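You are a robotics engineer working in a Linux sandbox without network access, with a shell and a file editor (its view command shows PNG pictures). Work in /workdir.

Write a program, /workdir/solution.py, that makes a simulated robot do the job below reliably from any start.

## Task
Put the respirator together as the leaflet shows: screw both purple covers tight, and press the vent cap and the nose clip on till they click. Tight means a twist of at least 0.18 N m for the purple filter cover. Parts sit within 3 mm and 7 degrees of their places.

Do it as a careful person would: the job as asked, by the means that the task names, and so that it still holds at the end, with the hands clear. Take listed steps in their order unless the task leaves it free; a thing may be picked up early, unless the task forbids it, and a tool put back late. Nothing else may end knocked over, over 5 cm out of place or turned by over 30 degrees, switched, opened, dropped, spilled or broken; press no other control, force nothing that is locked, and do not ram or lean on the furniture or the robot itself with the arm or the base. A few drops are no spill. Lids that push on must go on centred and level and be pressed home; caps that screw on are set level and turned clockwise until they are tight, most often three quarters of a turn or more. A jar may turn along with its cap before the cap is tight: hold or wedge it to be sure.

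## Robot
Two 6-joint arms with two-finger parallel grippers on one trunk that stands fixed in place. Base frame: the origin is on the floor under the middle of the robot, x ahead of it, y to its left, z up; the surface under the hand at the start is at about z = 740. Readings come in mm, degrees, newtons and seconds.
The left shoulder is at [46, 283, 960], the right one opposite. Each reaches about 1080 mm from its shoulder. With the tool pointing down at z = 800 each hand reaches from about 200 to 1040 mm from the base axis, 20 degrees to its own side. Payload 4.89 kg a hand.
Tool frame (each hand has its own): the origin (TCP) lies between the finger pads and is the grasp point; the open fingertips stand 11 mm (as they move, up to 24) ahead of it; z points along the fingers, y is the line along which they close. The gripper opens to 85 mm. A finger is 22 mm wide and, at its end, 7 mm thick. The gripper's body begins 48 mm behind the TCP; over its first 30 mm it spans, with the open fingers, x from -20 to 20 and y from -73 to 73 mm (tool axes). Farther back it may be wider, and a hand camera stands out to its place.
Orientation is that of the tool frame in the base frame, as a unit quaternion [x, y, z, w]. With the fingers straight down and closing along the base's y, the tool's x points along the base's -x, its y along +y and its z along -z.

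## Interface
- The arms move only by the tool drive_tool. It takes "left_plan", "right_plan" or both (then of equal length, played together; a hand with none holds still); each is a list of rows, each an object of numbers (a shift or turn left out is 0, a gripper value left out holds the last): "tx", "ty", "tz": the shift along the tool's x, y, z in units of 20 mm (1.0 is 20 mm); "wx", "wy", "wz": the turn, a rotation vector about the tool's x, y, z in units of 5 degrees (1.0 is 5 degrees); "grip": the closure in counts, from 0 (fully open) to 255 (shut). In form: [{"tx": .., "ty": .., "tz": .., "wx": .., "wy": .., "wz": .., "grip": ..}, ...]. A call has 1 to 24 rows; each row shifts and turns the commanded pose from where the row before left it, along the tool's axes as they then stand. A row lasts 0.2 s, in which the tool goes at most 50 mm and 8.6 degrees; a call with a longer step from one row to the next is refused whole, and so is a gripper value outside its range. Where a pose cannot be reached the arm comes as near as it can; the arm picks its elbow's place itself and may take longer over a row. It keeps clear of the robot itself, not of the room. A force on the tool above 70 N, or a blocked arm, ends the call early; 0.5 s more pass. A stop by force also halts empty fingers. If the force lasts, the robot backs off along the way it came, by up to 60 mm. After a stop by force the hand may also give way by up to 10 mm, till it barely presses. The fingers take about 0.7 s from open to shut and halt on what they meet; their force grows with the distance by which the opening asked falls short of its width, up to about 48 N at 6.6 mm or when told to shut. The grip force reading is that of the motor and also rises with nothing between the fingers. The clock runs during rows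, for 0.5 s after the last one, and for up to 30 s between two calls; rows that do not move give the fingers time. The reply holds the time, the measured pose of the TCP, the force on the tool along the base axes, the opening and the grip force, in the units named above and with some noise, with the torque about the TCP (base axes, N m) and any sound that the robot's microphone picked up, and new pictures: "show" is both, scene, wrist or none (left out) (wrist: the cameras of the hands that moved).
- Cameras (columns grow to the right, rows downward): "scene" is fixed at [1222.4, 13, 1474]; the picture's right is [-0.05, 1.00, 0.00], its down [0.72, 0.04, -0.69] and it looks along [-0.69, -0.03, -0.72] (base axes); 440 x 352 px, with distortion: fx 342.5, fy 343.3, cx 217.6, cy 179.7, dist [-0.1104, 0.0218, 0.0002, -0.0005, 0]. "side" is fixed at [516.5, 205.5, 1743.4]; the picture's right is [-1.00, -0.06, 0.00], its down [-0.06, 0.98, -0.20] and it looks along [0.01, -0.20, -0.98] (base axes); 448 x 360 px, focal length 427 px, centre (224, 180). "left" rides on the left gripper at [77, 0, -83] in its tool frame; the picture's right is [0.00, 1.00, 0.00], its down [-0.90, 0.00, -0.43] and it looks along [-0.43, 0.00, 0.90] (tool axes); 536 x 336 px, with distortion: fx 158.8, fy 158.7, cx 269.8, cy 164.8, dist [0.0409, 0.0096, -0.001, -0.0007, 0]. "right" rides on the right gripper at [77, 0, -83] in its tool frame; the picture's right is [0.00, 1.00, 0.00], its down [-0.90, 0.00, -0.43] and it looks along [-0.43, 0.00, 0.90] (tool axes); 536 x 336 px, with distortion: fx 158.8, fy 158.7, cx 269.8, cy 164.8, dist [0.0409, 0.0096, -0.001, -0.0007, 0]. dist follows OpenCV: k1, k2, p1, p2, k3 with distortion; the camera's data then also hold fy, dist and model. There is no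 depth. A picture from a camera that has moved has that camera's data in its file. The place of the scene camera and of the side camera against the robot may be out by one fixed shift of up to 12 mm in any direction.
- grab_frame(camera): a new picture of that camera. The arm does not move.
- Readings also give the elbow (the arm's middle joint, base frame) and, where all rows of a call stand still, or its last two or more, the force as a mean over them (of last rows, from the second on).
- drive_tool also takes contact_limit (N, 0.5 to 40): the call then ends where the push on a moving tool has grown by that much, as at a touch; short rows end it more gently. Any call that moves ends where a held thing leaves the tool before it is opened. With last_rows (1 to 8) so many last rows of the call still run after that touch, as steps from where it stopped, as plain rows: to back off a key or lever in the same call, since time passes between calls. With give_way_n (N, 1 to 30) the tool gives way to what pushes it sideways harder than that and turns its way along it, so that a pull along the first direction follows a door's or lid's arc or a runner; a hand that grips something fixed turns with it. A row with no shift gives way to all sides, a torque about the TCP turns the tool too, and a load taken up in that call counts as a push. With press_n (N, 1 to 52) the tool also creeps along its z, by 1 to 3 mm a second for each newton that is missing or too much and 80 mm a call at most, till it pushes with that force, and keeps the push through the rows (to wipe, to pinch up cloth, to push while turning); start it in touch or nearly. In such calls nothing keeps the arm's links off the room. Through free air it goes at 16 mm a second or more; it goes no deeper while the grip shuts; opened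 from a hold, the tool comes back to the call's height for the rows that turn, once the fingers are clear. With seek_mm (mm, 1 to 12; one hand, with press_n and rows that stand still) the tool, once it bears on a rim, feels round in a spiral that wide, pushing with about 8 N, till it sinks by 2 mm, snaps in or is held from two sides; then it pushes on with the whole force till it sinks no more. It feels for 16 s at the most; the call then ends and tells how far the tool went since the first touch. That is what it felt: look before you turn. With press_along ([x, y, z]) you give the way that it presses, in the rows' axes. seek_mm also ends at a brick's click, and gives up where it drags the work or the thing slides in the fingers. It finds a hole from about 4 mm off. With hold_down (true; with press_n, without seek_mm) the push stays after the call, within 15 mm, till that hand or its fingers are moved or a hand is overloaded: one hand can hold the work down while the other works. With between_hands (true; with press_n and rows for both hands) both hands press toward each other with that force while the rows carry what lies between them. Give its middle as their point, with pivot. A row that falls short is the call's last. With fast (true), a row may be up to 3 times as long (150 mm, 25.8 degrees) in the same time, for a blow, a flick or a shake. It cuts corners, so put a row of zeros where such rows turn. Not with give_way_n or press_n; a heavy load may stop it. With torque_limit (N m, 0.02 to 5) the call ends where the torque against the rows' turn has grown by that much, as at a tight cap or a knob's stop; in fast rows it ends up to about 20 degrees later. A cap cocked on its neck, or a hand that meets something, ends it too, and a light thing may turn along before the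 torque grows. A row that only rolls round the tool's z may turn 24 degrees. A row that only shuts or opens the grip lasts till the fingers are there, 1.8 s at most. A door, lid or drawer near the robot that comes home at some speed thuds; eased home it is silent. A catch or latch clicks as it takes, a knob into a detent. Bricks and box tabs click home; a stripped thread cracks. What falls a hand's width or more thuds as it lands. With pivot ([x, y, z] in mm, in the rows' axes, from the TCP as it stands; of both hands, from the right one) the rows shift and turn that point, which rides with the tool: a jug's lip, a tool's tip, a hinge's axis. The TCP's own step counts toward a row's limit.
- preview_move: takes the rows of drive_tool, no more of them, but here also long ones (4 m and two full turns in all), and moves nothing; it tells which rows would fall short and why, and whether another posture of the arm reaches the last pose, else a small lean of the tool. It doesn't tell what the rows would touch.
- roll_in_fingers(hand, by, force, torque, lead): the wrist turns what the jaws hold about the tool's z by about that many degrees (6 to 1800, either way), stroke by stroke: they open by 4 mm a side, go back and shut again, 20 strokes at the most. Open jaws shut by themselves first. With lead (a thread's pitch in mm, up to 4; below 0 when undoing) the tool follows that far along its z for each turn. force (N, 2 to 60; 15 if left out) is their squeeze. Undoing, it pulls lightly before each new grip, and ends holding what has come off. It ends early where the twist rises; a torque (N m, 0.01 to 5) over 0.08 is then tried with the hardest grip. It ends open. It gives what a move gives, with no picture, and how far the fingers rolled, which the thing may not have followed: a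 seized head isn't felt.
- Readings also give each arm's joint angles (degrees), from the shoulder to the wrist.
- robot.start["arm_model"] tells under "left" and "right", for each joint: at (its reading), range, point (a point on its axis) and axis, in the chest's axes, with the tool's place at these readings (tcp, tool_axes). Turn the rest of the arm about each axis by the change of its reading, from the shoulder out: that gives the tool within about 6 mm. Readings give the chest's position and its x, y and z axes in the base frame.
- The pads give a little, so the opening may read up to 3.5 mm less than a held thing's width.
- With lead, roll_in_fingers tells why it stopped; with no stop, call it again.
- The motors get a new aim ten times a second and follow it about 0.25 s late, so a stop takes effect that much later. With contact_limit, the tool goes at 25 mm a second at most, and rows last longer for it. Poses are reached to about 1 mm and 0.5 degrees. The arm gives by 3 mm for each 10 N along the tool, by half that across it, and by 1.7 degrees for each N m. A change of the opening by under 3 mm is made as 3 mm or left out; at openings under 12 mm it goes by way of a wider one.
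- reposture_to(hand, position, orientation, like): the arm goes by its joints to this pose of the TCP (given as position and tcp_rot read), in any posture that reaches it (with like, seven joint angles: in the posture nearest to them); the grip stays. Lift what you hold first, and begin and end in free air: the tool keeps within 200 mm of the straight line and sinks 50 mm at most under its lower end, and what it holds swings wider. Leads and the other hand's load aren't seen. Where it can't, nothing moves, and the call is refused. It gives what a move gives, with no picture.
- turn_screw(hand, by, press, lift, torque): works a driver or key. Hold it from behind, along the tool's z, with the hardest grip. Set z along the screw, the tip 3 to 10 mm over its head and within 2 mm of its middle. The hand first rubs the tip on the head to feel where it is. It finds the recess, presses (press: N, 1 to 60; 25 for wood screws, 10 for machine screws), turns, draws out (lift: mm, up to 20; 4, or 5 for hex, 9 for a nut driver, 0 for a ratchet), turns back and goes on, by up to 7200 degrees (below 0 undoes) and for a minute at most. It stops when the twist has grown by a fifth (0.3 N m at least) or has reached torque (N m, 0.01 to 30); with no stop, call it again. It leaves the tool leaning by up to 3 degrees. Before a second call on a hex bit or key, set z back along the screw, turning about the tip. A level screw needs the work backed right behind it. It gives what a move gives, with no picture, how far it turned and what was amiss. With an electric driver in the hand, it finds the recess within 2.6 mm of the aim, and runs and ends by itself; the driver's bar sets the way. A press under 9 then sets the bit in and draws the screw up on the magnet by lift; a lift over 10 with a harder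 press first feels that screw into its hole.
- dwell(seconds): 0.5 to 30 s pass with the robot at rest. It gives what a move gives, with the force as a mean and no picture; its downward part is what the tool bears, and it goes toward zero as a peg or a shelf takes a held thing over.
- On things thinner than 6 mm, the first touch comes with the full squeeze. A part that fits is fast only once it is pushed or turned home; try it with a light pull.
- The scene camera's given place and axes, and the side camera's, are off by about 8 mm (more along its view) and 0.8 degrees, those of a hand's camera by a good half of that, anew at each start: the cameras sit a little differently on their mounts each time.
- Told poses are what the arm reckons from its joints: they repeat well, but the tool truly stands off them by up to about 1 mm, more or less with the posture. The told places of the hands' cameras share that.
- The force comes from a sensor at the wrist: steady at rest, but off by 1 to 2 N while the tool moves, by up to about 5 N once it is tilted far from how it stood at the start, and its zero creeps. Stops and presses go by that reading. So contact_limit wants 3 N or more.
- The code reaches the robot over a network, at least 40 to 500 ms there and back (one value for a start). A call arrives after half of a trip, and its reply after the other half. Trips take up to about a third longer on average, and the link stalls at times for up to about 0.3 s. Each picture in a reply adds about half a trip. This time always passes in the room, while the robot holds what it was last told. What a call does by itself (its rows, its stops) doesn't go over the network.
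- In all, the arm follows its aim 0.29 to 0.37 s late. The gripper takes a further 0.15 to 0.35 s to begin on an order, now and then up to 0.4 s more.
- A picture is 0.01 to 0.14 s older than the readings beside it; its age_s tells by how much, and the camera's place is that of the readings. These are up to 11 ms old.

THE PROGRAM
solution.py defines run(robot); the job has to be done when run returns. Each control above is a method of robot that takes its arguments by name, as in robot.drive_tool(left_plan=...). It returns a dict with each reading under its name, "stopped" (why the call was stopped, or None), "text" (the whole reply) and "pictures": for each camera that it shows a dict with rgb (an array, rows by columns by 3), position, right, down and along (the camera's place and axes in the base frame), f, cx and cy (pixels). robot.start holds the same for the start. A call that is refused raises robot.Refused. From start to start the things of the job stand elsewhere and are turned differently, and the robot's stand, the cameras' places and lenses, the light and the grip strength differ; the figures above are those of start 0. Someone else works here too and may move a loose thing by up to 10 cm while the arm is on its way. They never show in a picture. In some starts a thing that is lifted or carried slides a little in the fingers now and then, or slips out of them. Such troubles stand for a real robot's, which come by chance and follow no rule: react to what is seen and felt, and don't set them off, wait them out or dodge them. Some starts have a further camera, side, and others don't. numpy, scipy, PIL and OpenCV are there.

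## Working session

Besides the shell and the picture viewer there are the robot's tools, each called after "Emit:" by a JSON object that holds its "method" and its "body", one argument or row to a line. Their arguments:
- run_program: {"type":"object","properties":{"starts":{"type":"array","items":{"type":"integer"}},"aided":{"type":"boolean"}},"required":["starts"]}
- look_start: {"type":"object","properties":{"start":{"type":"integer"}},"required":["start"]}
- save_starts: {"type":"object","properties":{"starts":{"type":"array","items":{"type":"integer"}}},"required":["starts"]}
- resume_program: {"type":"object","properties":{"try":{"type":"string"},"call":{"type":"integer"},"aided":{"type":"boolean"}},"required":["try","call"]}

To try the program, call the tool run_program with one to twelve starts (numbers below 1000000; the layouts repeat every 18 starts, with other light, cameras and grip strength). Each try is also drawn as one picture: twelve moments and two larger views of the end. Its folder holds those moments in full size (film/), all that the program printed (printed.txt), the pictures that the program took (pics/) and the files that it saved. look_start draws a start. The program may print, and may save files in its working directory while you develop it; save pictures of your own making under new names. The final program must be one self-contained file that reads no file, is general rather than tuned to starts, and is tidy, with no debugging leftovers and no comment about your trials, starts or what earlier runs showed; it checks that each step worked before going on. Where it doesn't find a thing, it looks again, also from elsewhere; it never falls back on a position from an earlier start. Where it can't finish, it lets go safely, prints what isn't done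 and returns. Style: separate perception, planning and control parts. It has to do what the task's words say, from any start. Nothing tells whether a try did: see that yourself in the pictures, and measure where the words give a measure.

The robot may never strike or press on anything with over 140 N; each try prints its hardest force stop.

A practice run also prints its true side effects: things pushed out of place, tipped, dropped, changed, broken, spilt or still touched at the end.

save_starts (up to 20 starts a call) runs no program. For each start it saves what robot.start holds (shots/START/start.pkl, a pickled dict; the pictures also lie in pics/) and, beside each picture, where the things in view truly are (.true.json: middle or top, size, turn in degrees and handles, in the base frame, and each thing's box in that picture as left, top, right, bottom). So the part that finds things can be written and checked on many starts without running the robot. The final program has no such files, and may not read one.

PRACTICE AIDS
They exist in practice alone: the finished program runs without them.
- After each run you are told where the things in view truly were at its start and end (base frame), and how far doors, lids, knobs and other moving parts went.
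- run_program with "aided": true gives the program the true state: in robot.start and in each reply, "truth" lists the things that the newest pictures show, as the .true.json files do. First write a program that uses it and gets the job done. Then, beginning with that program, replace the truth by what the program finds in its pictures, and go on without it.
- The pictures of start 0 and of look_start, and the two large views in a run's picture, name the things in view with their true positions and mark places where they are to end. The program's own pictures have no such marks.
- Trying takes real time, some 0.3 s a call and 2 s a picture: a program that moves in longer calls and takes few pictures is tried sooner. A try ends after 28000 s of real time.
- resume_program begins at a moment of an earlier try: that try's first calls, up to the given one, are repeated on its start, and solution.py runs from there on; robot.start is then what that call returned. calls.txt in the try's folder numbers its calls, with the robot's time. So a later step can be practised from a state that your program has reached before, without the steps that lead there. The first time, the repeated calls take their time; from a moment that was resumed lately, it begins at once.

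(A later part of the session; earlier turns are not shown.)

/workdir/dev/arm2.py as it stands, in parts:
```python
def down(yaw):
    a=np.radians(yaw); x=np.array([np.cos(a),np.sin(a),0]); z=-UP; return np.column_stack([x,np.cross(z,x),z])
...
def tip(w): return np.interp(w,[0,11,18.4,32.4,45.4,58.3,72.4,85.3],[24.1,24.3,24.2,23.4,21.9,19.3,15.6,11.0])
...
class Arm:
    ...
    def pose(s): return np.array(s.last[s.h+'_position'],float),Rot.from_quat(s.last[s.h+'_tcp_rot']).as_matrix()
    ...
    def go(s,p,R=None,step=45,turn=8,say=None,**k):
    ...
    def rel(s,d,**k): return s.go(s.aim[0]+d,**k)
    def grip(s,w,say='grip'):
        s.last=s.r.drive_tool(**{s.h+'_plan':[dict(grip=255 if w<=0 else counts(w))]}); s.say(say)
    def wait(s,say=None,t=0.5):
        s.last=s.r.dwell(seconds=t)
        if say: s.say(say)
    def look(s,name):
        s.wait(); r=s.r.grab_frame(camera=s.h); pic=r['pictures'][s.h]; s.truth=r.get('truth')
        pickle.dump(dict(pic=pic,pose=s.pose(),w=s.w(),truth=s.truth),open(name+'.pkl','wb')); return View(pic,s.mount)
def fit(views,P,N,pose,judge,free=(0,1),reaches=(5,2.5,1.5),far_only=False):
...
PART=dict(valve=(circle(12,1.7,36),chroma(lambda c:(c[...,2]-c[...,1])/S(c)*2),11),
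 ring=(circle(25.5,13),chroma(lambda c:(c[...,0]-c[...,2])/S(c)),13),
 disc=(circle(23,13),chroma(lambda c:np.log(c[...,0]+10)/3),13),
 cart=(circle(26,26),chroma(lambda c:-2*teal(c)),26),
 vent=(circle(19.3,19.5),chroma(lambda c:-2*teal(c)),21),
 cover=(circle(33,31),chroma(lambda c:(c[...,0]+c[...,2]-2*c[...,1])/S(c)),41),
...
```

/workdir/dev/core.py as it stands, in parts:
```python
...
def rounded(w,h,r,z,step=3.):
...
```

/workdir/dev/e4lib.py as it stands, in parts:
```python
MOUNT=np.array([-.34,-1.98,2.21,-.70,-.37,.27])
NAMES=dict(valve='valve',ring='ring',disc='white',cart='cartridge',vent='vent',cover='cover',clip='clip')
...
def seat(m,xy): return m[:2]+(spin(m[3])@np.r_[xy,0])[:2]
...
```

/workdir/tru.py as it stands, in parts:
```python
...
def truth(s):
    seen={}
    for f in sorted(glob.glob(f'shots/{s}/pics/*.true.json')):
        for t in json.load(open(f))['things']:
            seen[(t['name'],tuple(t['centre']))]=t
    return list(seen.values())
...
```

```bash
cd /workdir; ls; ls dev runs; cat dev/core.py; cat dev/arm2.py; cat dev/e4lib.py
```

```text
dev
mont.py
pics
runs
sheet.py
shots
solution.py
start0
t.py
tru.py
tru2.py
tru3.py
view
dev:
arm2.py
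base.py
cal0.pkl
cal1.pkl
cal2.pkl
core.py
e1.py
e2.py
e3.py
e4.py
e4lib.py
e5.py
e6.py
vis.py

runs:
002_start1
003_start0
004_start0
005_start0
006_start0
007_start0
008_start0
import numpy as np, cv2, pickle
from scipy.spatial.transform import Rotation as Rot
from scipy.optimize import least_squares
UP=np.array([0,0,1.])
def unit(v): v=np.asarray(v,float); return v/np.linalg.norm(v,axis=-1,keepdims=True)
def spin(deg): return Rot.from_rotvec(np.radians(deg)*UP).as_matrix()
class View:
    def __init__(s,pic,mount=None):
        s.pic=pic; s.rgb=pic['rgb'].astype(np.float32); s.soft=cv2.GaussianBlur(s.rgb,(0,0),0.6)
        s.f=np.array([pic['f'],pic.get('fy',pic['f'])]); s.c=np.array([pic['cx'],pic['cy']]); s.dist=np.array(pic.get('dist',np.zeros(5)),float)
        s.set_mount(np.zeros(6) if mount is None else mount)
    def set_mount(s,m):
        C=np.column_stack([s.pic['right'],s.pic['down'],s.pic['along']]); u,_,vt=np.linalg.svd(C); C=u@vt
        s.eye=s.pic['position']+C@m[:3]; s.axes=C@Rot.from_rotvec(np.radians(m[3:6])).as_matrix()
    def project(s,P):
        d=(np.asarray(P,float)-s.eye)@s.axes; z=np.maximum(d[...,2],1e-3); x=d[...,0]/z; y=d[...,1]/z
        k1,k2,p1,p2,k3=s.dist; r2=np.minimum(x*x+y*y,5); g=1+r2*(k1+r2*(k2+r2*k3))
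        return np.stack([x*g+2*p1*x*y+p2*(r2+2*x*x),y*g+p1*(r2+2*y*y)+2*p2*x*y],-1)*s.f+s.c
    def rays(s,uv):
        K=np.array([[s.f[0],0,s.c[0]],[0,s.f[1],s.c[1]],[0,0,1]])
        n=cv2.undistortPoints(np.array(uv,float).reshape(-1,1,2),K,s.dist).reshape(-1,2)
        return np.c_[n,np.ones(len(n))]@s.axes.T
    def sample(s,uv):
        uv=uv.astype(np.float32); return cv2.remap(s.soft,uv[...,0],uv[...,1],cv2.INTER_CUBIC,borderMode=cv2.BORDER_CONSTANT,borderValue=(np.nan,)*3)
def circle(r,z,n=72,inward=False):
    a=np.linspace(0,2*np.pi,n,endpoint=False); d=np.c_[np.cos(a),np.sin(a),np.zeros(n)]
    return d*r+[0,0,z],(-d if inward else d)
def rounded(w,h,r,z,step=3.):
    P=[];N=[]
    for k in range(4):
        a,b=(w/2,h/2) if k%2==0 else (h/2,w/2); R=spin(90*k)
        n=max(1,int(round(2*(b-r)/step))); t=((np.arange(n)+.5)/n*2-1)*(b-r)
        P.append(np.c_[np.full(n,a),t,np.full(n,z)]@R.T); N.append(np.tile([1,0,0],(n,1))@R.T)
        n=max(2,int(round(r*np.pi/2/step))); t=(np.arange(n)+.5)/n*np.pi/2; d=np.c_[np.cos(t),np.sin(t),np.zeros(n)]
        P.append((d*r+[a-r,b-r,z])@R.T); N.append(d@R.T)
    return np.vstack(P),np.vstack(N)
def find_edges(view,P,N,axis,judge,reach):
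    "for outline points P with outward normals N: the pixel of the edge, the normal in the picture, weight"
    uv=view.project(P); T=np.cross(axis,N); t=unit(view.project(P+.1*T)-uv); n=np.c_[t[:,1],-t[:,0]]
    n*=np.sign(((view.project(P+.1*N)-uv)*n).sum(1))[:,None]
    s=np.arange(-reach-3,reach+3.01,.5); prof=view.sample(uv[:,None]+s[None,:,None]*n[:,None])
    inner,outer=prof[:,:-8],prof[:,8:]
    grad=np.abs(((prof[:,3:-5]-prof[:,5:-3])*unit(inner-outer+1e-6)).sum(2))
    good=np.nan_to_num(judge(inner,outer)); grad=np.nan_to_num(grad); s=s[4:-4]
    peak=np.zeros_like(grad,bool); peak[:,1:-1]=(grad[:,1:-1]>=grad[:,:-2])&(grad[:,1:-1]>grad[:,2:])
    score=peak*np.sqrt(grad)*np.clip(good,0,1)*np.exp(-.5*(s/reach)**2)*(grad>2)
    k=np.clip(score.argmax(1),1,len(s)-2); i=np.arange(len(k)); a,b,c=grad[i,k-1],grad[i,k],grad[i,k+1]
    off=s[k]+.25*(a-c)/np.minimum(a-2*b+c,-1e-6)
    w=np.clip(good[i,k],0,1)*(score[i,k]>0)*np.minimum(1,b/8)
    return uv+np.clip(off,-reach-1,reach+1)[:,None]*n,n,w
def teal(c): return (c[...,1]-c[...,0])/(c[...,1]+c[...,0]+20)
def lum(c): return c.mean(-1)
def plate_judge(i,o): return np.minimum((teal(o)-teal(i)-0.04)/0.04,(lum(i)/(lum(o)+1)-0.75)/0.15)
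def L(f): return pickle.load(open(f,'rb'))
def gam(im,g=0.6): return (255*(np.clip(im,0,255)/255.)**g).astype(np.uint8)
def up(im,k): return cv2.resize(im,None,fx=k,fy=k,interpolation=cv2.INTER_CUBIC)
def draw(view,sets,k=3,g=0.7):
    im=gam(up(view.rgb[...,::-1],k),g).copy()
    for uv,col in sets:
        for p in uv:
            if np.all(np.abs(p)<2000): cv2.circle(im,tuple(int(v) for v in np.round(((p+.5)*k-.5)*16)),16,col,-1,cv2.LINE_AA,4)
    return im
def down(yaw):
    a=np.radians(yaw); x=np.array([np.cos(a),np.sin(a),0]); z=-UP; return np.column_stack([x,np.cross(z,x),z])
CAM=np.array([77,0,-83.])
def tip(w): return np.interp(w,[0,11,18.4,32.4,45.4,58.3,72.4,85.3],[24.1,24.3,24.2,23.4,21.9,19.3,15.6,11.0])
def counts(w): return float(np.interp(w,[0,4.3,11.2,18.4,32.4,45.4,58.3,72.4,85.3],[252,240,220,200,160,120,80,40,0]))
class Arm:
    def __init__(s,robot,hand,mount=None):
        s.r=robot; s.h=hand; s.last=robot.start; s.aim=s.pose(); s.mount=mount; s.n=0
    def pose(s): return np.array(s.last[s.h+'_position'],float),Rot.from_quat(s.last[s.h+'_tcp_rot']).as_matrix()
    def F(s): return np.array(s.last[s.h+'_ft_force'])
    def w(s): return s.last[s.h+'_gripper_width']
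    def say(s,t):
        extra=[l for l in s.last['text'].split('\n') if not l.startswith(('time','left','right','chest'))]
        print(f"{t}: t={s.last['time']} p={s.last[s.h+'_position']} F={s.last[s.h+'_ft_force']} M={s.last[s.h+'_moment']} w={s.w()} g={s.last[s.h+'_grip_force']}",' | '.join(extra))
    def go(s,p,R=None,step=45,turn=8,say=None,**k):
        p0,R0=s.aim; p=np.array(p,float); R=R0 if R is None else R
        rv=Rot.from_matrix(R0.T@R).as_rotvec()
        n=max(1,int(np.ceil(max(np.linalg.norm(p-p0)/step,np.degrees(np.linalg.norm(rv))/turn))))
        rows=[]; Q=R0; dR=Rot.from_rotvec(rv/n).as_matrix(); w=np.degrees(rv/n)/5
        for i in range(n):
            t=Q.T@(p-p0)/n/20; rows.append(dict(zip(('tx','ty','tz','wx','wy','wz'),map(float,np.r_[t,w])))); Q=Q@dR
        for i in range(0,n,24):
            s.last=s.r.drive_tool(**{s.h+'_plan':rows[i:i+24]},**k)
            if s.last['stopped']: break
        q,Q=s.pose()
        if s.last['stopped'] or 'press_n' in k:
            d=unit(p-p0) if np.linalg.norm(p-p0)>1 else Q[:,2]; s.aim=(p0+d*((q-p0)@d),R if np.linalg.norm(rv)<0.02 else Q)
        elif abs(s.F()[2])<3:
            g=1 if np.linalg.norm(q-p)>1.5 else 0.3; e=Rot.from_matrix(R.T@Q).as_rotvec()
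            s.aim=(p+g*(q-p),R@Rot.from_rotvec(e*(1 if np.linalg.norm(e)>0.017 else .3)).as_matrix())
        else: s.aim=(p,R)
        if say: s.say(f'{say} err {np.round(q-p,1)}')
        return s.last
    def rel(s,d,**k): return s.go(s.aim[0]+d,**k)
    def grip(s,w,say='grip'):
        s.last=s.r.drive_tool(**{s.h+'_plan':[dict(grip=255 if w<=0 else counts(w))]}); s.say(say)
    def wait(s,say=None,t=0.5):
        s.last=s.r.dwell(seconds=t)
        if say: s.say(say)
    def look(s,name):
        s.wait(); r=s.r.grab_frame(camera=s.h); pic=r['pictures'][s.h]; s.truth=r.get('truth')
        pickle.dump(dict(pic=pic,pose=s.pose(),w=s.w(),truth=s.truth),open(name+'.pkl','wb')); return View(pic,s.mount)
def fit(views,P,N,pose,judge,free=(0,1),reaches=(5,2.5,1.5),far_only=False):
    x=np.array(pose,float); free=list(free)
    def place(x): R=spin(x[3]); return P@R.T+x[:3],N@R.T
    for reach in reaches:
        Q,M=place(x); E=[find_edges(v,Q,M,UP,judge,reach) for v in views]
        if far_only: E=[(e,n,w*(((v.eye-Q)*M).sum(1)<-3)) for v,(e,n,w) in zip(views,E)]
        def res(d):
            y=x.copy(); y[free]+=d; Q,_=place(y); return np.concatenate([(((v.project(Q)-e)*n).sum(1)*w)[w>0] for v,(e,n,w) in zip(views,E)]+[d*0.01])
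        s=least_squares(res,np.zeros(len(free)),loss='cauchy',f_scale=0.2*reach); x[free]+=s.x
    print('   fit',x.round(2),len(s.fun),'of',len(P),np.median(abs(s.fun)).round(2))
    return x
def chroma(f): return lambda i,o:(f(i)-f(o))/0.1
S=lambda c:c.sum(-1)+30
PART=dict(valve=(circle(12,1.7,36),chroma(lambda c:(c[...,2]-c[...,1])/S(c)*2),11),
 ring=(circle(25.5,13),chroma(lambda c:(c[...,0]-c[...,2])/S(c)),13),
 disc=(circle(23,13),chroma(lambda c:np.log(c[...,0]+10)/3),13),
 cart=(circle(26,26),chroma(lambda c:-2*teal(c)),26),
 vent=(circle(19.3,19.5),chroma(lambda c:-2*teal(c)),21),
 cover=(circle(33,31),chroma(lambda c:(c[...,0]+c[...,2]-2*c[...,1])/S(c)),41),
 clip=(rounded(40,20,5,12,2),chroma(lambda c:(c[...,0]-c[...,2])/S(c)),12))
MOUNT=np.array([-.34,-1.98,2.21,-.70,-.37,.27])
NAMES=dict(valve='valve',ring='ring',disc='white',cart='cartridge',vent='vent',cover='cover',clip='clip')
def pick(A,kind,near,width,tipz,squeeze,tag,yaw=None):
    (P,N),judge,h=PART[kind]; yaw=135 if yaw is None else yaw; R=down(yaw)
    A.go(np.r_[A.aim[0][:2],910]); A.go(np.r_[near,910]-R[:,0]*70,R); A.grip(width+22); A.go(np.r_[near,880]-R[:,0]*70,R)
    v=A.look(tag+'_top'); t=min((t for t in A.truth if NAMES[kind] in t['name']),key=lambda t:np.hypot(*(np.array(t['centre'][:2])-near)))
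    print(t['centre'],t['yaw']); x=fit([v],P,N,np.r_[t['centre'][:2],749,t['yaw']],judge,(0,1,3) if kind=='clip' else (0,1))
    if kind=='clip': R=down(x[3])
    A.go(np.r_[x[:2],880],R); A.go(np.r_[x[:2],749+tipz+tip(width)+8],R); A.go(np.r_[x[:2],749+tipz+tip(width)],R,step=5,say='at part')
    A.look(tag+'_open'); A.grip(width-squeeze if squeeze<20 else 0); A.wait('held'); A.look(tag+'_shut'); z=A.pose()[0][2]-749; off=R.T@np.r_[x[:2]-A.pose()[0][:2],0]; off[1]=0
    A.go(np.r_[x[:2],930],step=30,say='lifted')
    return z,off
def mask(A,tag,R):
    A.go(np.r_[643,-133,930]-R[:,0]*70,R); v=A.look(tag+'_mask')
    return fit([v],*rounded(149.4,159.4,20.4,16),[642,-132,749,138],plate_judge,(0,1,3),far_only=True)
def seat(m,xy): return m[:2]+(spin(m[3])@np.r_[xy,0])[:2]
def above(A,xy,z,off,R,tag):
    p=np.r_[xy,z]-R@off; A.go(np.r_[p[:2],930],R); A.go(p+[0,0,5],R); A.go(p,R,step=3,say='above'); A.look(tag+'_above'); return p
def done(A,m,tag):
    A.go(np.r_[A.aim[0][:2],900],step=20,say='clear'); A.go(np.r_[m[:2],880]-A.aim[1][:,0]*60); A.look(tag+'_done'); print([(t['name'],t['centre'],t['tilt'],t['foot_top_z']) for t in A.truth if t['centre'][2]>780 and t['name']!='leaflet'])
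```

```bash
cd /workdir; cat runs/008_start0/printed.txt | head -80; ls runs/008_start0; cat sheet.py; cat tru.py; ls -t dev | head -3
```

```text
[([437.0, -112.0, 759.0], [51.0, 51.0, 5.0], 0, [757.0, 762.0])]
   fit [ 435.94 -111.33  749.      0.  ] 74 of 72 0.17
grip: t=92.8 p=[485.5, -160.8, 870.5] F=[0.4, 0.1, -0.1] M=[-0.01, 0.04, -0.01] w=60.1 g=0.2 
at ring err [-0.  -0.2 -0.1]: t=96.5 p=[435.9, -111.5, 777.8] F=[-0.6, 0.2, 0.6] M=[-0.03, -0.1, 0.02] w=60.1 g=0.1 
grip: t=98.2 p=[435.8, -111.6, 778.1] F=[-0.8, -0.2, 0.6] M=[-0.01, -0.07, 0.0] w=43.2 g=1.1 
held: t=99.4 p=[435.8, -111.5, 778.1] F=[-1.1, -0.3, 0.5] M=[-0.01, -0.11, 0.0] w=43.2 g=1.5 
[([436.0, -112.0, 771.0], [51.0, 51.0, 5.0], 1, [768.0, 774.0])]
down err [-0.2  0.2  0.3]: t=106.3 p=[435.6, -111.2, 778.1] F=[-0.3, 0.1, 0.6] M=[-0.03, -0.03, -0.01] w=43.2 g=1.0 
grip: t=107.8 p=[435.6, -111.2, 778.0] F=[-0.4, 0.3, 0.2] M=[-0.05, -0.07, 0.0] w=60.1 g=0.0 
[([436.0, -112.0, 759.0], [51.0, 51.0, 5.0], 0, [757.0, 762.0])]
   fit [ 435.38 -111.69  749.      0.  ] 74 of 72 0.12
grip: t=113.0 p=[485.4, -160.4, 870.0] F=[-0.9, 0.5, -0.1] M=[-0.07, -0.11, -0.03] w=60.1 g=0.0 
at ring err [ 0.1 -0.3  0.6]: t=116.7 p=[435.5, -112.0, 779.0] F=[-0.5, 0.3, 0.6] M=[-0.05, -0.07, 0.0] w=60.1 g=0.1 
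grip: t=118.4 p=[435.4, -112.0, 779.3] F=[-0.5, 0.4, 1.8] M=[-0.07, -0.05, -0.02] w=40.7 g=2.1 
held: t=119.7 p=[435.4, -112.0, 779.3] F=[-0.4, 0.3, 1.8] M=[-0.04, -0.05, -0.02] w=40.7 g=1.8 
[([436.0, -113.0, 771.0], [51.0, 51.0, 5.0], 0, [768.0, 773.0])]
down err [ 0.2 -0.2  0.5]: t=126.5 p=[435.6, -112.0, 779.0] F=[-0.2, 0.6, 0.8] M=[-0.06, -0.05, 0.02] w=40.7 g=1.6 
grip: t=128.1 p=[435.5, -112.0, 777.8] F=[-0.5, 0.3, 0.7] M=[-0.04, -0.08, 0.01] w=60.5 g=0.0 
[([436.0, -113.0, 759.0], [51.0, 51.0, 5.0], 0, [757.0, 762.0])]
   fit [ 435.09 -112.12  749.      0.  ] 74 of 72 0.19
grip: t=133.3 p=[485.1, -161.1, 870.4] F=[-1.0, 0.7, -0.2] M=[-0.11, -0.14, -0.02] w=60.5 g=0.1 
at ring err [ 0.4  0.  -0.4]: t=137.0 p=[435.5, -112.1, 778.7] F=[-0.3, 0.4, 0.5] M=[-0.07, -0.06, 0.0] w=60.5 g=0.1 
grip: t=138.7 p=[435.4, -112.2, 779.1] F=[-0.7, 0.1, 2.2] M=[-0.05, -0.04, 0.0] w=33.5 g=6.0 
held: t=140.0 p=[435.4, -112.2, 779.1] F=[-1.1, 0.0, 2.7] M=[-0.03, -0.09, -0.01] w=33.5 g=6.0 
[([436.0, -113.0, 771.0], [51.0, 51.0, 5.0], 0, [768.0, 773.0])]
down err [0.2 0.2 0.5]: t=146.8 p=[435.3, -111.9, 779.3] F=[-0.9, 0.2, 1.8] M=[-0.02, -0.15, 0.0] w=33.5 g=5.5 
grip: t=148.5 p=[435.3, -112.0, 778.1] F=[-0.8, 0.3, 0.5] M=[-0.04, -0.13, 0.0] w=60.5 g=0.1 
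[([436.0, -112.0, 759.0], [51.0, 51.0, 5.0], 0, [757.0, 762.0])]
   fit [ 434.85 -111.84  749.      0.  ] 74 of 72 0.16
grip: t=154.0 p=[485.8, -160.5, 869.2] F=[-1.0, 0.5, 0.1] M=[-0.09, -0.16, -0.01] w=25.2 g=0.1 
at wall err [ 0.   0.  -0.6]: t=158.3 p=[447.6, -99.1, 781.6] F=[-0.7, 0.2, 0.9] M=[-0.03, -0.12, 0.0] w=25.2 g=0.1 
grip: t=161.5 p=[447.6, -99.1, 781.7] F=[-0.9, 0.2, 0.7] M=[-0.04, -0.13, 0.0] w=12.2 g=0.4 
held: t=162.8 p=[447.7, -99.1, 781.7] F=[-0.8, 0.2, 1.2] M=[-0.04, -0.12, -0.01] w=12.2 g=0.3 
[([434.0, -113.0, 772.0], [51.0, 51.0, 5.0], 0, [769.0, 774.0])]
down err [0.3 0.1 0.1]: t=169.5 p=[447.8, -99.0, 782.0] F=[-0.9, 0.6, 0.5] M=[-0.09, -0.16, -0.02] w=12.2 g=0.9 
grip: t=170.9 p=[447.8, -99.0, 782.0] F=[-0.8, 0.4, 0.4] M=[-0.06, -0.14, -0.02] w=25.2 g=0.0 
[([435.0, -113.0, 759.0], [51.0, 51.0, 5.0], 0, [757.0, 762.0])]
   fit [ 433.38 -112.39  749.      0.  ] 74 of 72 0.15
calls.txt
film
film.png
pics
printed.txt
ring_35.pkl
ring_35_up.pkl
ring_41.pkl
ring_41_up.pkl
ring_45.pkl
ring_45_up.pkl
ring_top.pkl
solution.py
wall.pkl
wall_open.pkl
wall_up.pkl
import sys; sys.path.insert(0,'dev')
from core import *
D=sys.argv[1]; names=sys.argv[2:]; out=[]
for n in names:
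    im=L(f'{D}/{n}.pkl')['pic']['rgb'][...,::-1]
    c=im[30:190,190:350] if n.endswith(('done','top','mask')) else im[110:270,190:350]
    t=gam(up(c,2.25),0.7).copy(); cv2.putText(t,n,(4,16),0,0.55,(0,255,255),2); out.append(t)
while len(out)%4: out.append(out[0]*0)
cv2.imwrite('view/a.png',np.vstack([np.hstack(out[i:i+4]) for i in range(0,len(out),4)]))
import json, glob, numpy as np, pickle
def truth(s):
    seen={}
    for f in sorted(glob.glob(f'shots/{s}/pics/*.true.json')):
        for t in json.load(open(f))['things']:
            seen[(t['name'],tuple(t['centre']))]=t
    return list(seen.values())
if __name__=='__main__':
  for s in range(18):
    T=truth(s)
    b=[t for t in T if 'board' in t['name']][0]
    a=np.radians(b['yaw']); R=np.array([[np.cos(a),np.sin(a)],[-np.sin(a),np.cos(a)]])
    d=pickle.load(open(f'shots/{s}/start.pkl','rb'))
    print('== start',s,'board',b['centre'],b['yaw'],b['size'],b['foot_top_z'],'L',d['left_position'],d['left_tcp_rot'],'R',d['right_position'],d['right_tcp_rot'],d['chest position'])
    for t in sorted(T,key=lambda t:t['name']):
        if t is b: continue
        q=R@(np.array(t['centre'][:2])-b['centre'][:2])
        if s<2 or t['name'] in('leaflet','respirator mask'): print('   ',t['name'],t['centre'],'board',np.round(q),'yaw',t['yaw'],'rel',(t['yaw']-b['yaw']+180)%360-180,t['size'],t['tilt'],t['foot_top_z'])
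    print('   n',len(T), set(t['name'] for t in T)-set(t['name'] for t in truth(0)))
e6.py
e5.py
e4lib.py
```

```bash
cd /workdir; cat dev/e6.py; cat dev/e4.py; cat dev/e5.py; python3 -c "
from tru import *
for t in sorted(truth(0),key=lambda t:t['name']): print(t)
"; python3 sheet.py runs/008_start0 ring_45 ring_45_up ring_41 ring_41_up ring_35 ring_35_up wall wall_up
```

```text
def run(robot):
    A=Arm(robot,'right',MOUNT); R=down(135)
    def ring(): return [(t['centre'],t['size'],t['tilt'],t['foot_top_z']) for t in A.truth if 'ring' in t['name'] and t['centre'][0]<500]
    def find():
        A.go(np.r_[436,-111,870]-R[:,0]*70,R); v=A.look('ring_top'); print(ring()); return fit([v],*PART['ring'][0],np.r_[ring()[0][0][:2],749,0],PART['ring'][1])[:2]
    for w in [45,41,35]:
        c=find(); A.grip(60); A.go(np.r_[c,800]); A.go(np.r_[c,749+7+tip(w)],step=4,say='at ring')
        A.grip(w); A.wait('held'); A.look(f'ring_{w}'); A.rel([0,0,12],step=4); A.look(f'ring_{w}_up'); print(ring()); A.rel([0,0,-12],step=2,contact_limit=4,say='down'); A.grip(60); A.rel([0,0,40])
    c=find(); A.grip(26); c=c+R[:2,1]*18; A.go(np.r_[c,800]); A.go(np.r_[c,749+9+24.2],step=2,contact_limit=4,say='at wall'); A.look('wall_open')
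    A.grip(12); A.wait('held'); A.look('wall'); A.rel([0,0,12],step=4); A.look('wall_up'); print(ring()); A.rel([0,0,-12],step=2,contact_limit=4,say='down'); A.grip(26); A.rel([0,0,40]); find()
MOUNT=np.array([-.34,-1.98,2.21,-.70,-.37,.27])
NAMES=dict(valve='valve',ring='ring',disc='white',cart='cartridge',vent='vent',cover='cover',clip='clip')
def pick(A,kind,near,width,tipz,squeeze,tag,yaw=None):
    (P,N),judge,h=PART[kind]; yaw=135 if yaw is None else yaw; R=down(yaw)
    A.go(np.r_[A.aim[0][:2],910]); A.go(np.r_[near,910]-R[:,0]*70,R); A.grip(width+22); A.go(np.r_[near,880]-R[:,0]*70,R)
    v=A.look(tag+'_top'); t=min((t for t in A.truth if NAMES[kind] in t['name']),key=lambda t:np.hypot(*(np.array(t['centre'][:2])-near)))
    print(t['centre'],t['yaw']); x=fit([v],P,N,np.r_[t['centre'][:2],749,t['yaw']],judge,(0,1,3) if kind=='clip' else (0,1))
    if kind=='clip': R=down(x[3])
    A.go(np.r_[x[:2],880],R); A.go(np.r_[x[:2],749+tipz+tip(width)+8],R); A.go(np.r_[x[:2],749+tipz+tip(width)],R,step=5,say='at part')
    A.look(tag+'_open'); A.grip(width-squeeze if squeeze<20 else 0); A.wait('held'); A.look(tag+'_shut'); z=A.pose()[0][2]-749; off=R.T@np.r_[x[:2]-A.pose()[0][:2],0]; off[1]=0
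    A.go(np.r_[x[:2],930],step=30,say='lifted')
    return z,off
def mask(A,tag,R):
    A.go(np.r_[643,-133,930]-R[:,0]*70,R); v=A.look(tag+'_mask')
    return fit([v],*rounded(149.4,159.4,20.4,16),[642,-132,749,138],plate_judge,(0,1,3),far_only=True)
def seat(m,xy): return m[:2]+(spin(m[3])@np.r_[xy,0])[:2]
def above(A,xy,z,off,R,tag):
    p=np.r_[xy,z]-R@off; A.go(np.r_[p[:2],930],R); A.go(p+[0,0,5],R); A.go(p,R,step=3,say='above'); A.look(tag+'_above'); return p
def done(A,m,tag):
    A.go(np.r_[A.aim[0][:2],900],step=20,say='clear'); A.go(np.r_[m[:2],880]-A.aim[1][:,0]*60); A.look(tag+'_done'); print([(t['name'],t['centre'],t['tilt'],t['foot_top_z']) for t in A.truth if t['centre'][2]>780 and t['name']!='leaflet'])
def run(robot):
    A=Arm(robot,'right',MOUNT); B=Arm(robot,'left'); B.go([400,550,1150]); R=down(135)
    for tag,near,xy,zs in[('v1',[504,35],(46,0),66),('v2',[712,-4],(0,-52),68)]:
        z,off=pick(A,'valve',np.array(near),12,3.5,2,tag); m=mask(A,tag,R); p=above(A,seat(m,xy),749+zs+12+z,off,R,tag)
        A.go(p-[0,0,16],R,step=1,contact_limit=4,say='insert'); print('   bottom at',A.pose()[0][2]-z-749); A.wait('rest'); A.look(tag+'_in'); A.grip(20); done(A,m,tag)
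    tag='r1'; z,off=pick(A,'ring',np.array([437,-112]),51,10,2,tag); m=mask(A,tag,R); p=above(A,seat(m,(46,0)),749+80+6+z-8,off,R,tag)
    A.go(p-[0,0,12],R,step=1,contact_limit=4,say='insert'); print('   bottom at',A.pose()[0][2]-z+8-749); A.wait('rest'); A.look(tag+'_in'); A.rel([0,0,.7]); A.grip(58); done(A,m,tag)
    tag='vent'; z,off=pick(A,'vent',np.array([773,-73]),39,9,30,tag); m=mask(A,tag,R); R=down(m[3]-90); p=above(A,seat(m,(0,-52)),749+68+15+z,off,R,tag)
    A.go(p-[0,0,24],R,step=1,contact_limit=4,say='insert'); print('   bottom at',A.pose()[0][2]-z-749); A.wait('rest'); A.look(tag+'_in')
    for i in range(8): A.rel([0,0,-1.5],say='push'); print('   bottom at',A.pose()[0][2]-z-749)
    A.rel([0,0,10],say='ease'); A.grip(50); done(A,m,tag)
    tag='clip'; R=down(135); z,off=pick(A,'clip',np.array([426,-339]),20,3,30,tag); m=mask(A,tag,R); R=down(m[3]); p=above(A,seat(m,(0,46)),749+72+z,off,R,tag)
    A.go(p-[0,0,18],R,step=1,contact_limit=4,say='insert'); print('   bottom at',A.pose()[0][2]-z-749); A.wait('rest'); A.look(tag+'_in')
    for i in range(8): A.rel([0,0,-1.5],say='push'); print('   bottom at',A.pose()[0][2]-z-749)
    A.rel([0,0,10],say='ease'); A.grip(28); done(A,m,tag)
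def run(robot):
    A=Arm(robot,'right',MOUNT); R=down(135); tag='c'
    m=mask(A,tag,R); R=down(m[3]); A.grip(0); p=np.r_[seat(m,(0,46)),749+75+24+6]
    A.go(p+[0,0,30],R); A.go(p); A.go(p-[0,0,10],step=1,contact_limit=4,say='touch clip')
    for i in range(10): A.rel([0,0,-1.8],say='push')
    A.rel([0,0,30],say='ease'); done(A,m,tag)
    R=down(135); c=np.array([436.1,-111.2]); A.go(np.r_[c,900],R); A.grip(60); A.go(np.r_[c,790]); A.go(np.r_[c,749+8+21.2],step=4,say='at ring'); A.look('ring_60')
    for w in [48,45,42,39]:
        A.grip(w); A.wait('held'); A.look(f'ring_{w}'); A.rel([0,0,12],step=4); A.look(f'ring_{w}_up'); print([t for t in A.truth if 'ring' in t['name']]); A.rel([0,0,-12],step=4,say='down')
    A.grip(60); A.look('ring_again'); print([t for t in A.truth if 'ring' in t['name']]); A.rel([0,0,100])
{'name': 'blue valve disc', 'centre': [897.0, 109.0, 754.0], 'size': [24.0, 24.0, 11.0], 'yaw': 109.0, 'tilt': 0, 'foot_top_z': [749.0, 760.0], 'box': [61, 205, 71, 215]}
{'name': 'blue valve disc', 'centre': [504.0, 35.0, 754.0], 'size': [24.0, 24.0, 11.0], 'yaw': 28.0, 'tilt': 0, 'foot_top_z': [749.0, 760.0], 'box': [228, 185, 238, 195]}
{'name': 'blue valve disc', 'centre': [712.0, -4.0, 754.0], 'size': [24.0, 24.0, 11.0], 'yaw': -107.0, 'tilt': 0, 'foot_top_z': [749.0, 760.0], 'box': [143, 164, 153, 174]}
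{'name': 'grey filter cartridge', 'centre': [806.0, 201.0, 762.0], 'size': [52.0, 52.0, 26.0], 'yaw': -36.0, 'tilt': 0, 'foot_top_z': [749.0, 775.0], 'box': [84, 240, 110, 263]}
{'name': 'grey filter cartridge', 'centre': [340.0, -170.0, 762.0], 'size': [52.0, 52.0, 26.0], 'yaw': 132.0, 'tilt': 0, 'foot_top_z': [749.0, 775.0], 'box': [294, 99, 317, 122]}
{'name': 'leaflet', 'centre': [770.0, -317.0, 873.0], 'size': [420.0, 193.0, 265.0], 'yaw': -133.0, 'tilt': 0, 'foot_top_z': [740.0, 1005.0], 'box': [10, 0, 223, 128]}
{'name': 'orange sealing ring', 'centre': [649.0, 100.0, 759.0], 'size': [51.0, 51.0, 5.0], 'yaw': -135.0, 'tilt': 0, 'foot_top_z': [757.0, 762.0], 'box': [159, 202, 181, 224]}
{'name': 'orange sealing ring', 'centre': [437.0, -112.0, 759.0], 'size': [51.0, 51.0, 5.0], 'yaw': -135.0, 'tilt': 0, 'foot_top_z': [757.0, 762.0], 'box': [254, 121, 275, 142]}
{'name': 'purple filter cover', 'centre': [813.0, 6.0, 769.0], 'size': [66.0, 66.0, 41.0], 'yaw': 67.0, 'tilt': 0, 'foot_top_z': [749.0, 790.0], 'box': [89, 154, 120, 183]}
{'name': 'purple filter cover', 'centre': [489.0, -278.0, 769.0], 'size': [66.0, 66.0, 41.0], 'yaw': -147.0, 'tilt': 0, 'foot_top_z': [749.0, 790.0], 'box': [234, 51, 260, 81]}
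{'name': 'respirator mask', 'centre': [643.0, -133.0, 789.0], 'size': [152.0, 160.0, 80.0], 'yaw': 138.0, 'tilt': 0, 'foot_top_z': [749.0, 829.0], 'box': [139, 78, 222, 159]}
{'name': 'silver vent cap', 'centre': [773.0, -73.0, 759.0], 'size': [39.0, 39.0, 21.0], 'yaw': 140.0, 'tilt': 0, 'foot_top_z': [749.0, 770.0], 'box': [116, 130, 134, 147]}
{'name': 'teal project board', 'centre': [610.0, -73.0, 748.0], 'size': [760.0, 330.0, 17.0], 'yaw': -135.0, 'tilt': 0, 'foot_top_z': [740.0, 757.0], 'box': [27, 6, 351, 303]}
{'name': 'white filter disc', 'centre': [745.0, 139.0, 759.0], 'size': [46.0, 46.0, 5.0], 'yaw': -135.0, 'tilt': 0, 'foot_top_z': [757.0, 762.0], 'box': [117, 217, 137, 237]}
{'name': 'white filter disc', 'centre': [398.0, -207.0, 759.0], 'size': [46.0, 46.0, 5.0], 'yaw': -135.0, 'tilt': 0, 'foot_top_z': [757.0, 762.0], 'box': [272, 87, 291, 105]}
{'name': 'yellow nose clip', 'centre': [426.0, -339.0, 755.0], 'size': [40.0, 20.0, 12.0], 'yaw': 155.0, 'tilt': 0, 'foot_top_z': [749.0, 761.0], 'box': [264, 40, 281, 54]}
```

View /workdir/view/a.png

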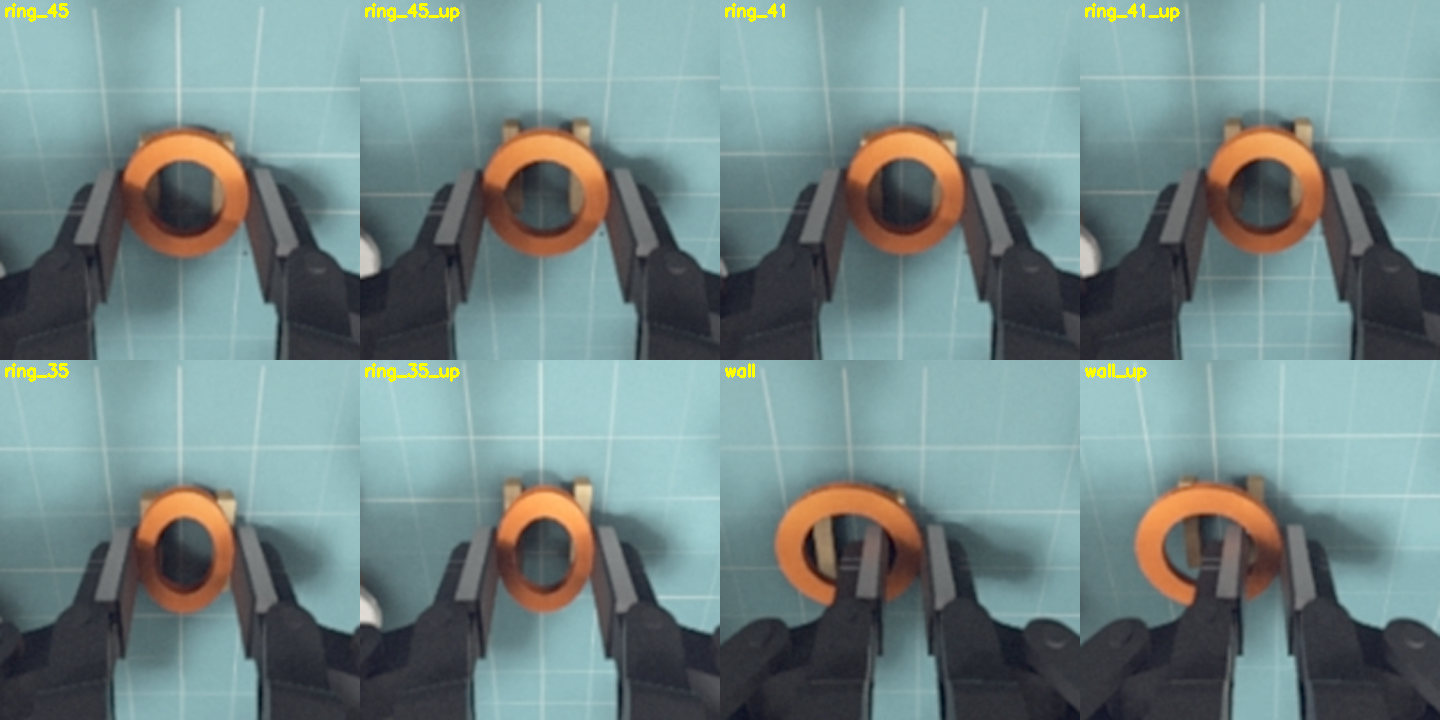

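View /workdir/start0/pics/000_scene.png

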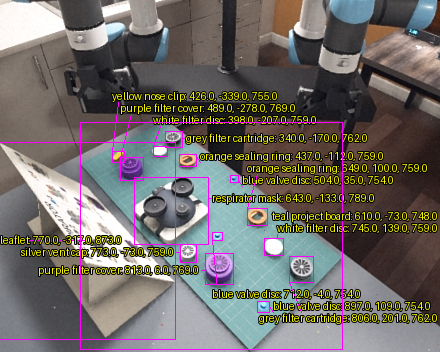

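```bash
cd /workdir; tail -5 runs/008_start0/calls.txt; head -3 runs/008_start0/calls.txt; wc -l runs/00[678]_start0/calls.txt; tail -3 runs/007_start0/calls.txt; tail -3 runs/006_start0/calls.txt; grep -n "v1\|insert\|bottom" runs/006_start0/printed.txt | head -20
```

```text
129 170.9 s drive_tool
130 172.0 s drive_tool
131 173.3 s drive_tool
132 174.6 s dwell
133 174.8 s grab_frame
1 2.6 s drive_tool
2 4.3 s drive_tool
3 6.5 s drive_tool
  185 runs/006_start0/calls.txt
  249 runs/007_start0/calls.txt
  133 runs/008_start0/calls.txt
  567 total
247 319.1 s dwell
248 319.3 s grab_frame
249 321.0 s drive_tool
183 241.7 s drive_tool
184 243.0 s dwell
185 243.2 s grab_frame
10:insert err [-0.1  0.2  3.7]: t=38.3 p=[608.2, -100.9, 842.3] F=[-0.2, 0.1, 1.7] M=[0.0, -0.02, -0.01] w=11.5 g=18.6 stopped in row 17 (right hand): the force on the tool changed by as much as was asked; the commanded pose now lies on the row's line, as far along as the tool got
11:   bottom at 65.69999999999993
25:insert err [-0.6  0.5  3.9]: t=81.7 p=[676.9, -93.3, 844.7] F=[-4.3, -1.4, 11.8] M=[-0.03, -0.05, 0.02] w=11.9 g=19.3 
26:   bottom at 67.90000000000009
40:insert err [-0.4  0.2  3.9]: t=123.4 p=[608.1, -101.2, 850.0] F=[-0.5, 0.0, 0.4] M=[-0.01, -0.11, -0.01] w=49.3 g=0.1 stopped in row 12 (right hand): the force on the tool changed by as much as was asked; the commanded pose now lies on the row's line, as far along as the tool got
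41:   bottom at 77.89999999999998
55:insert err [0.6 0.2 6.1]: t=169.8 p=[677.7, -93.6, 845.6] F=[-0.7, 0.4, 0.8] M=[-0.06, -0.12, 0.0] w=38.9 g=47.5 stopped in row 22 (right hand): the force on the tool changed by as much as was asked; the commanded pose now lies on the row's line, as far along as the tool got
56:   bottom at 65.10000000000002
59:   bottom at 65.0
61:   bottom at 64.89999999999998
63:   bottom at 64.89999999999998
65:   bottom at 64.70000000000005
67:   bottom at 64.10000000000002
69:   bottom at 64.10000000000002
71:   bottom at 64.10000000000002
73:   bottom at 64.10000000000002
87:insert err [ 0.3  0.2 12.6]: t=224.6 p=[611.9, -166.0, 842.2] F=[-0.6, -0.2, 1.1] M=[0.01, -0.09, 0.0] w=20.2 g=48.1 stopped in row 8 (right hand): the force on the tool changed by as much as was asked; the commanded pose now lies on the row's line, as far along as the tool got
88:   bottom at 66.60000000000002
91:   bottom at 65.60000000000002
93:   bottom at 64.19999999999993
```

```bash
cd /workdir; cat > dev/e7.py <<'E'
def pick2(A,kind,near,opening,tipz,shut,width,tag,yaw=135):
    (P,N),judge,h=PART[kind]; R=down(yaw)
    A.go(np.r_[A.aim[0][:2],920]); A.go(np.r_[near,920]-R[:,0]*70,R); A.grip(opening); A.go(np.r_[near,880]-R[:,0]*70,R)
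    v=A.look(tag+'_top'); t=min((t for t in A.truth if NAMES[kind] in t['name']),key=lambda t:np.hypot(*(np.array(t['centre'][:2])-near)))
    print(t['centre'],t['yaw']); x=fit([v],P,N,np.r_[t['centre'][:2],749,t['yaw']],judge,(0,1))
    A.go(np.r_[x[:2],880],R); A.go(np.r_[x[:2],749+tipz+tip(width)+8],R); A.go(np.r_[x[:2],749+tipz+tip(width)],R,step=5,say='at part')
    A.look(tag+'_open'); A.grip(shut); A.wait('held'); A.look(tag+'_shut'); z=A.pose()[0][2]-749; off=R.T@np.r_[x[:2]-A.pose()[0][:2],0]; off[1]=0
    A.go(np.r_[x[:2],950],step=30,say='lifted')
    return z,off
def above(A,xy,z,off,R,tag):
    p=np.r_[xy,z]-R@off; A.go(np.r_[p[:2],950],R); A.go(p+[0,0,5],R); A.go(p,R,step=3,say='above'); A.look(tag+'_above'); return p
def mask(A,tag,R):
    A.go(np.r_[643,-133,950]-R[:,0]*70,R); v=A.look(tag+'_mask')
    return fit([v],*rounded(149.4,159.4,20.4,16),[642,-132,749,138],plate_judge,(0,1,3),far_only=True)
def done(A,m,tag):
    A.go(np.r_[A.aim[0][:2],930],step=20,say='clear'); A.go(np.r_[m[:2],910]-A.aim[1][:,0]*60); A.look(tag+'_done'); print([(t['name'],t['centre'],t['yaw'],t['tilt'],t['foot_top_z']) for t in A.truth if t['centre'][2]>780 and t['name']!='leaflet'])
def run(robot):
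    A=Arm(robot,'right',MOUNT); R=down(135)
    tag='r1'; z,off=pick2(A,'ring',np.array([437,-112]),62,10,42,42,tag); m=mask(A,tag,R); p=above(A,seat(m,(46,0)),749+80+6+z-8,off,R,tag)
    A.go(p-[0,0,12],R,step=1,contact_limit=4,say='insert'); print('   bottom at',A.pose()[0][2]-z+8-749); A.wait('rest'); A.look(tag+'_in'); A.rel([0,0,.5]); A.grip(58); done(A,m,tag)
    tag='cart'; z,off=pick2(A,'cart',np.array([340,-170]),70,15,49,52,tag); m=mask(A,tag,R); p=above(A,seat(m,(46,0)),749+80+6+z,off,R,tag)
    A.go(p-[0,0,23],R,step=1,contact_limit=4,say='insert'); print('   bottom at',A.pose()[0][2]-z-749); A.wait('rest'); A.look(tag+'_in'); A.grip(62); done(A,m,tag)
    tag='disc'; z,off=pick2(A,'disc',np.array([398,-207]),60,9,43,46,tag); m=mask(A,tag,R); p=above(A,seat(m,(46,0)),749+108+z-8,off,R,tag)
    A.go(p-[0,0,23],R,step=1,contact_limit=4,say='insert'); print('   bottom at',A.pose()[0][2]-z+8-749); A.wait('rest'); A.look(tag+'_in'); A.grip(56); done(A,m,tag)
E
cat dev/core.py dev/arm2.py dev/e4lib.py dev/e7.py > solution.py
```

```text
(no output)
```

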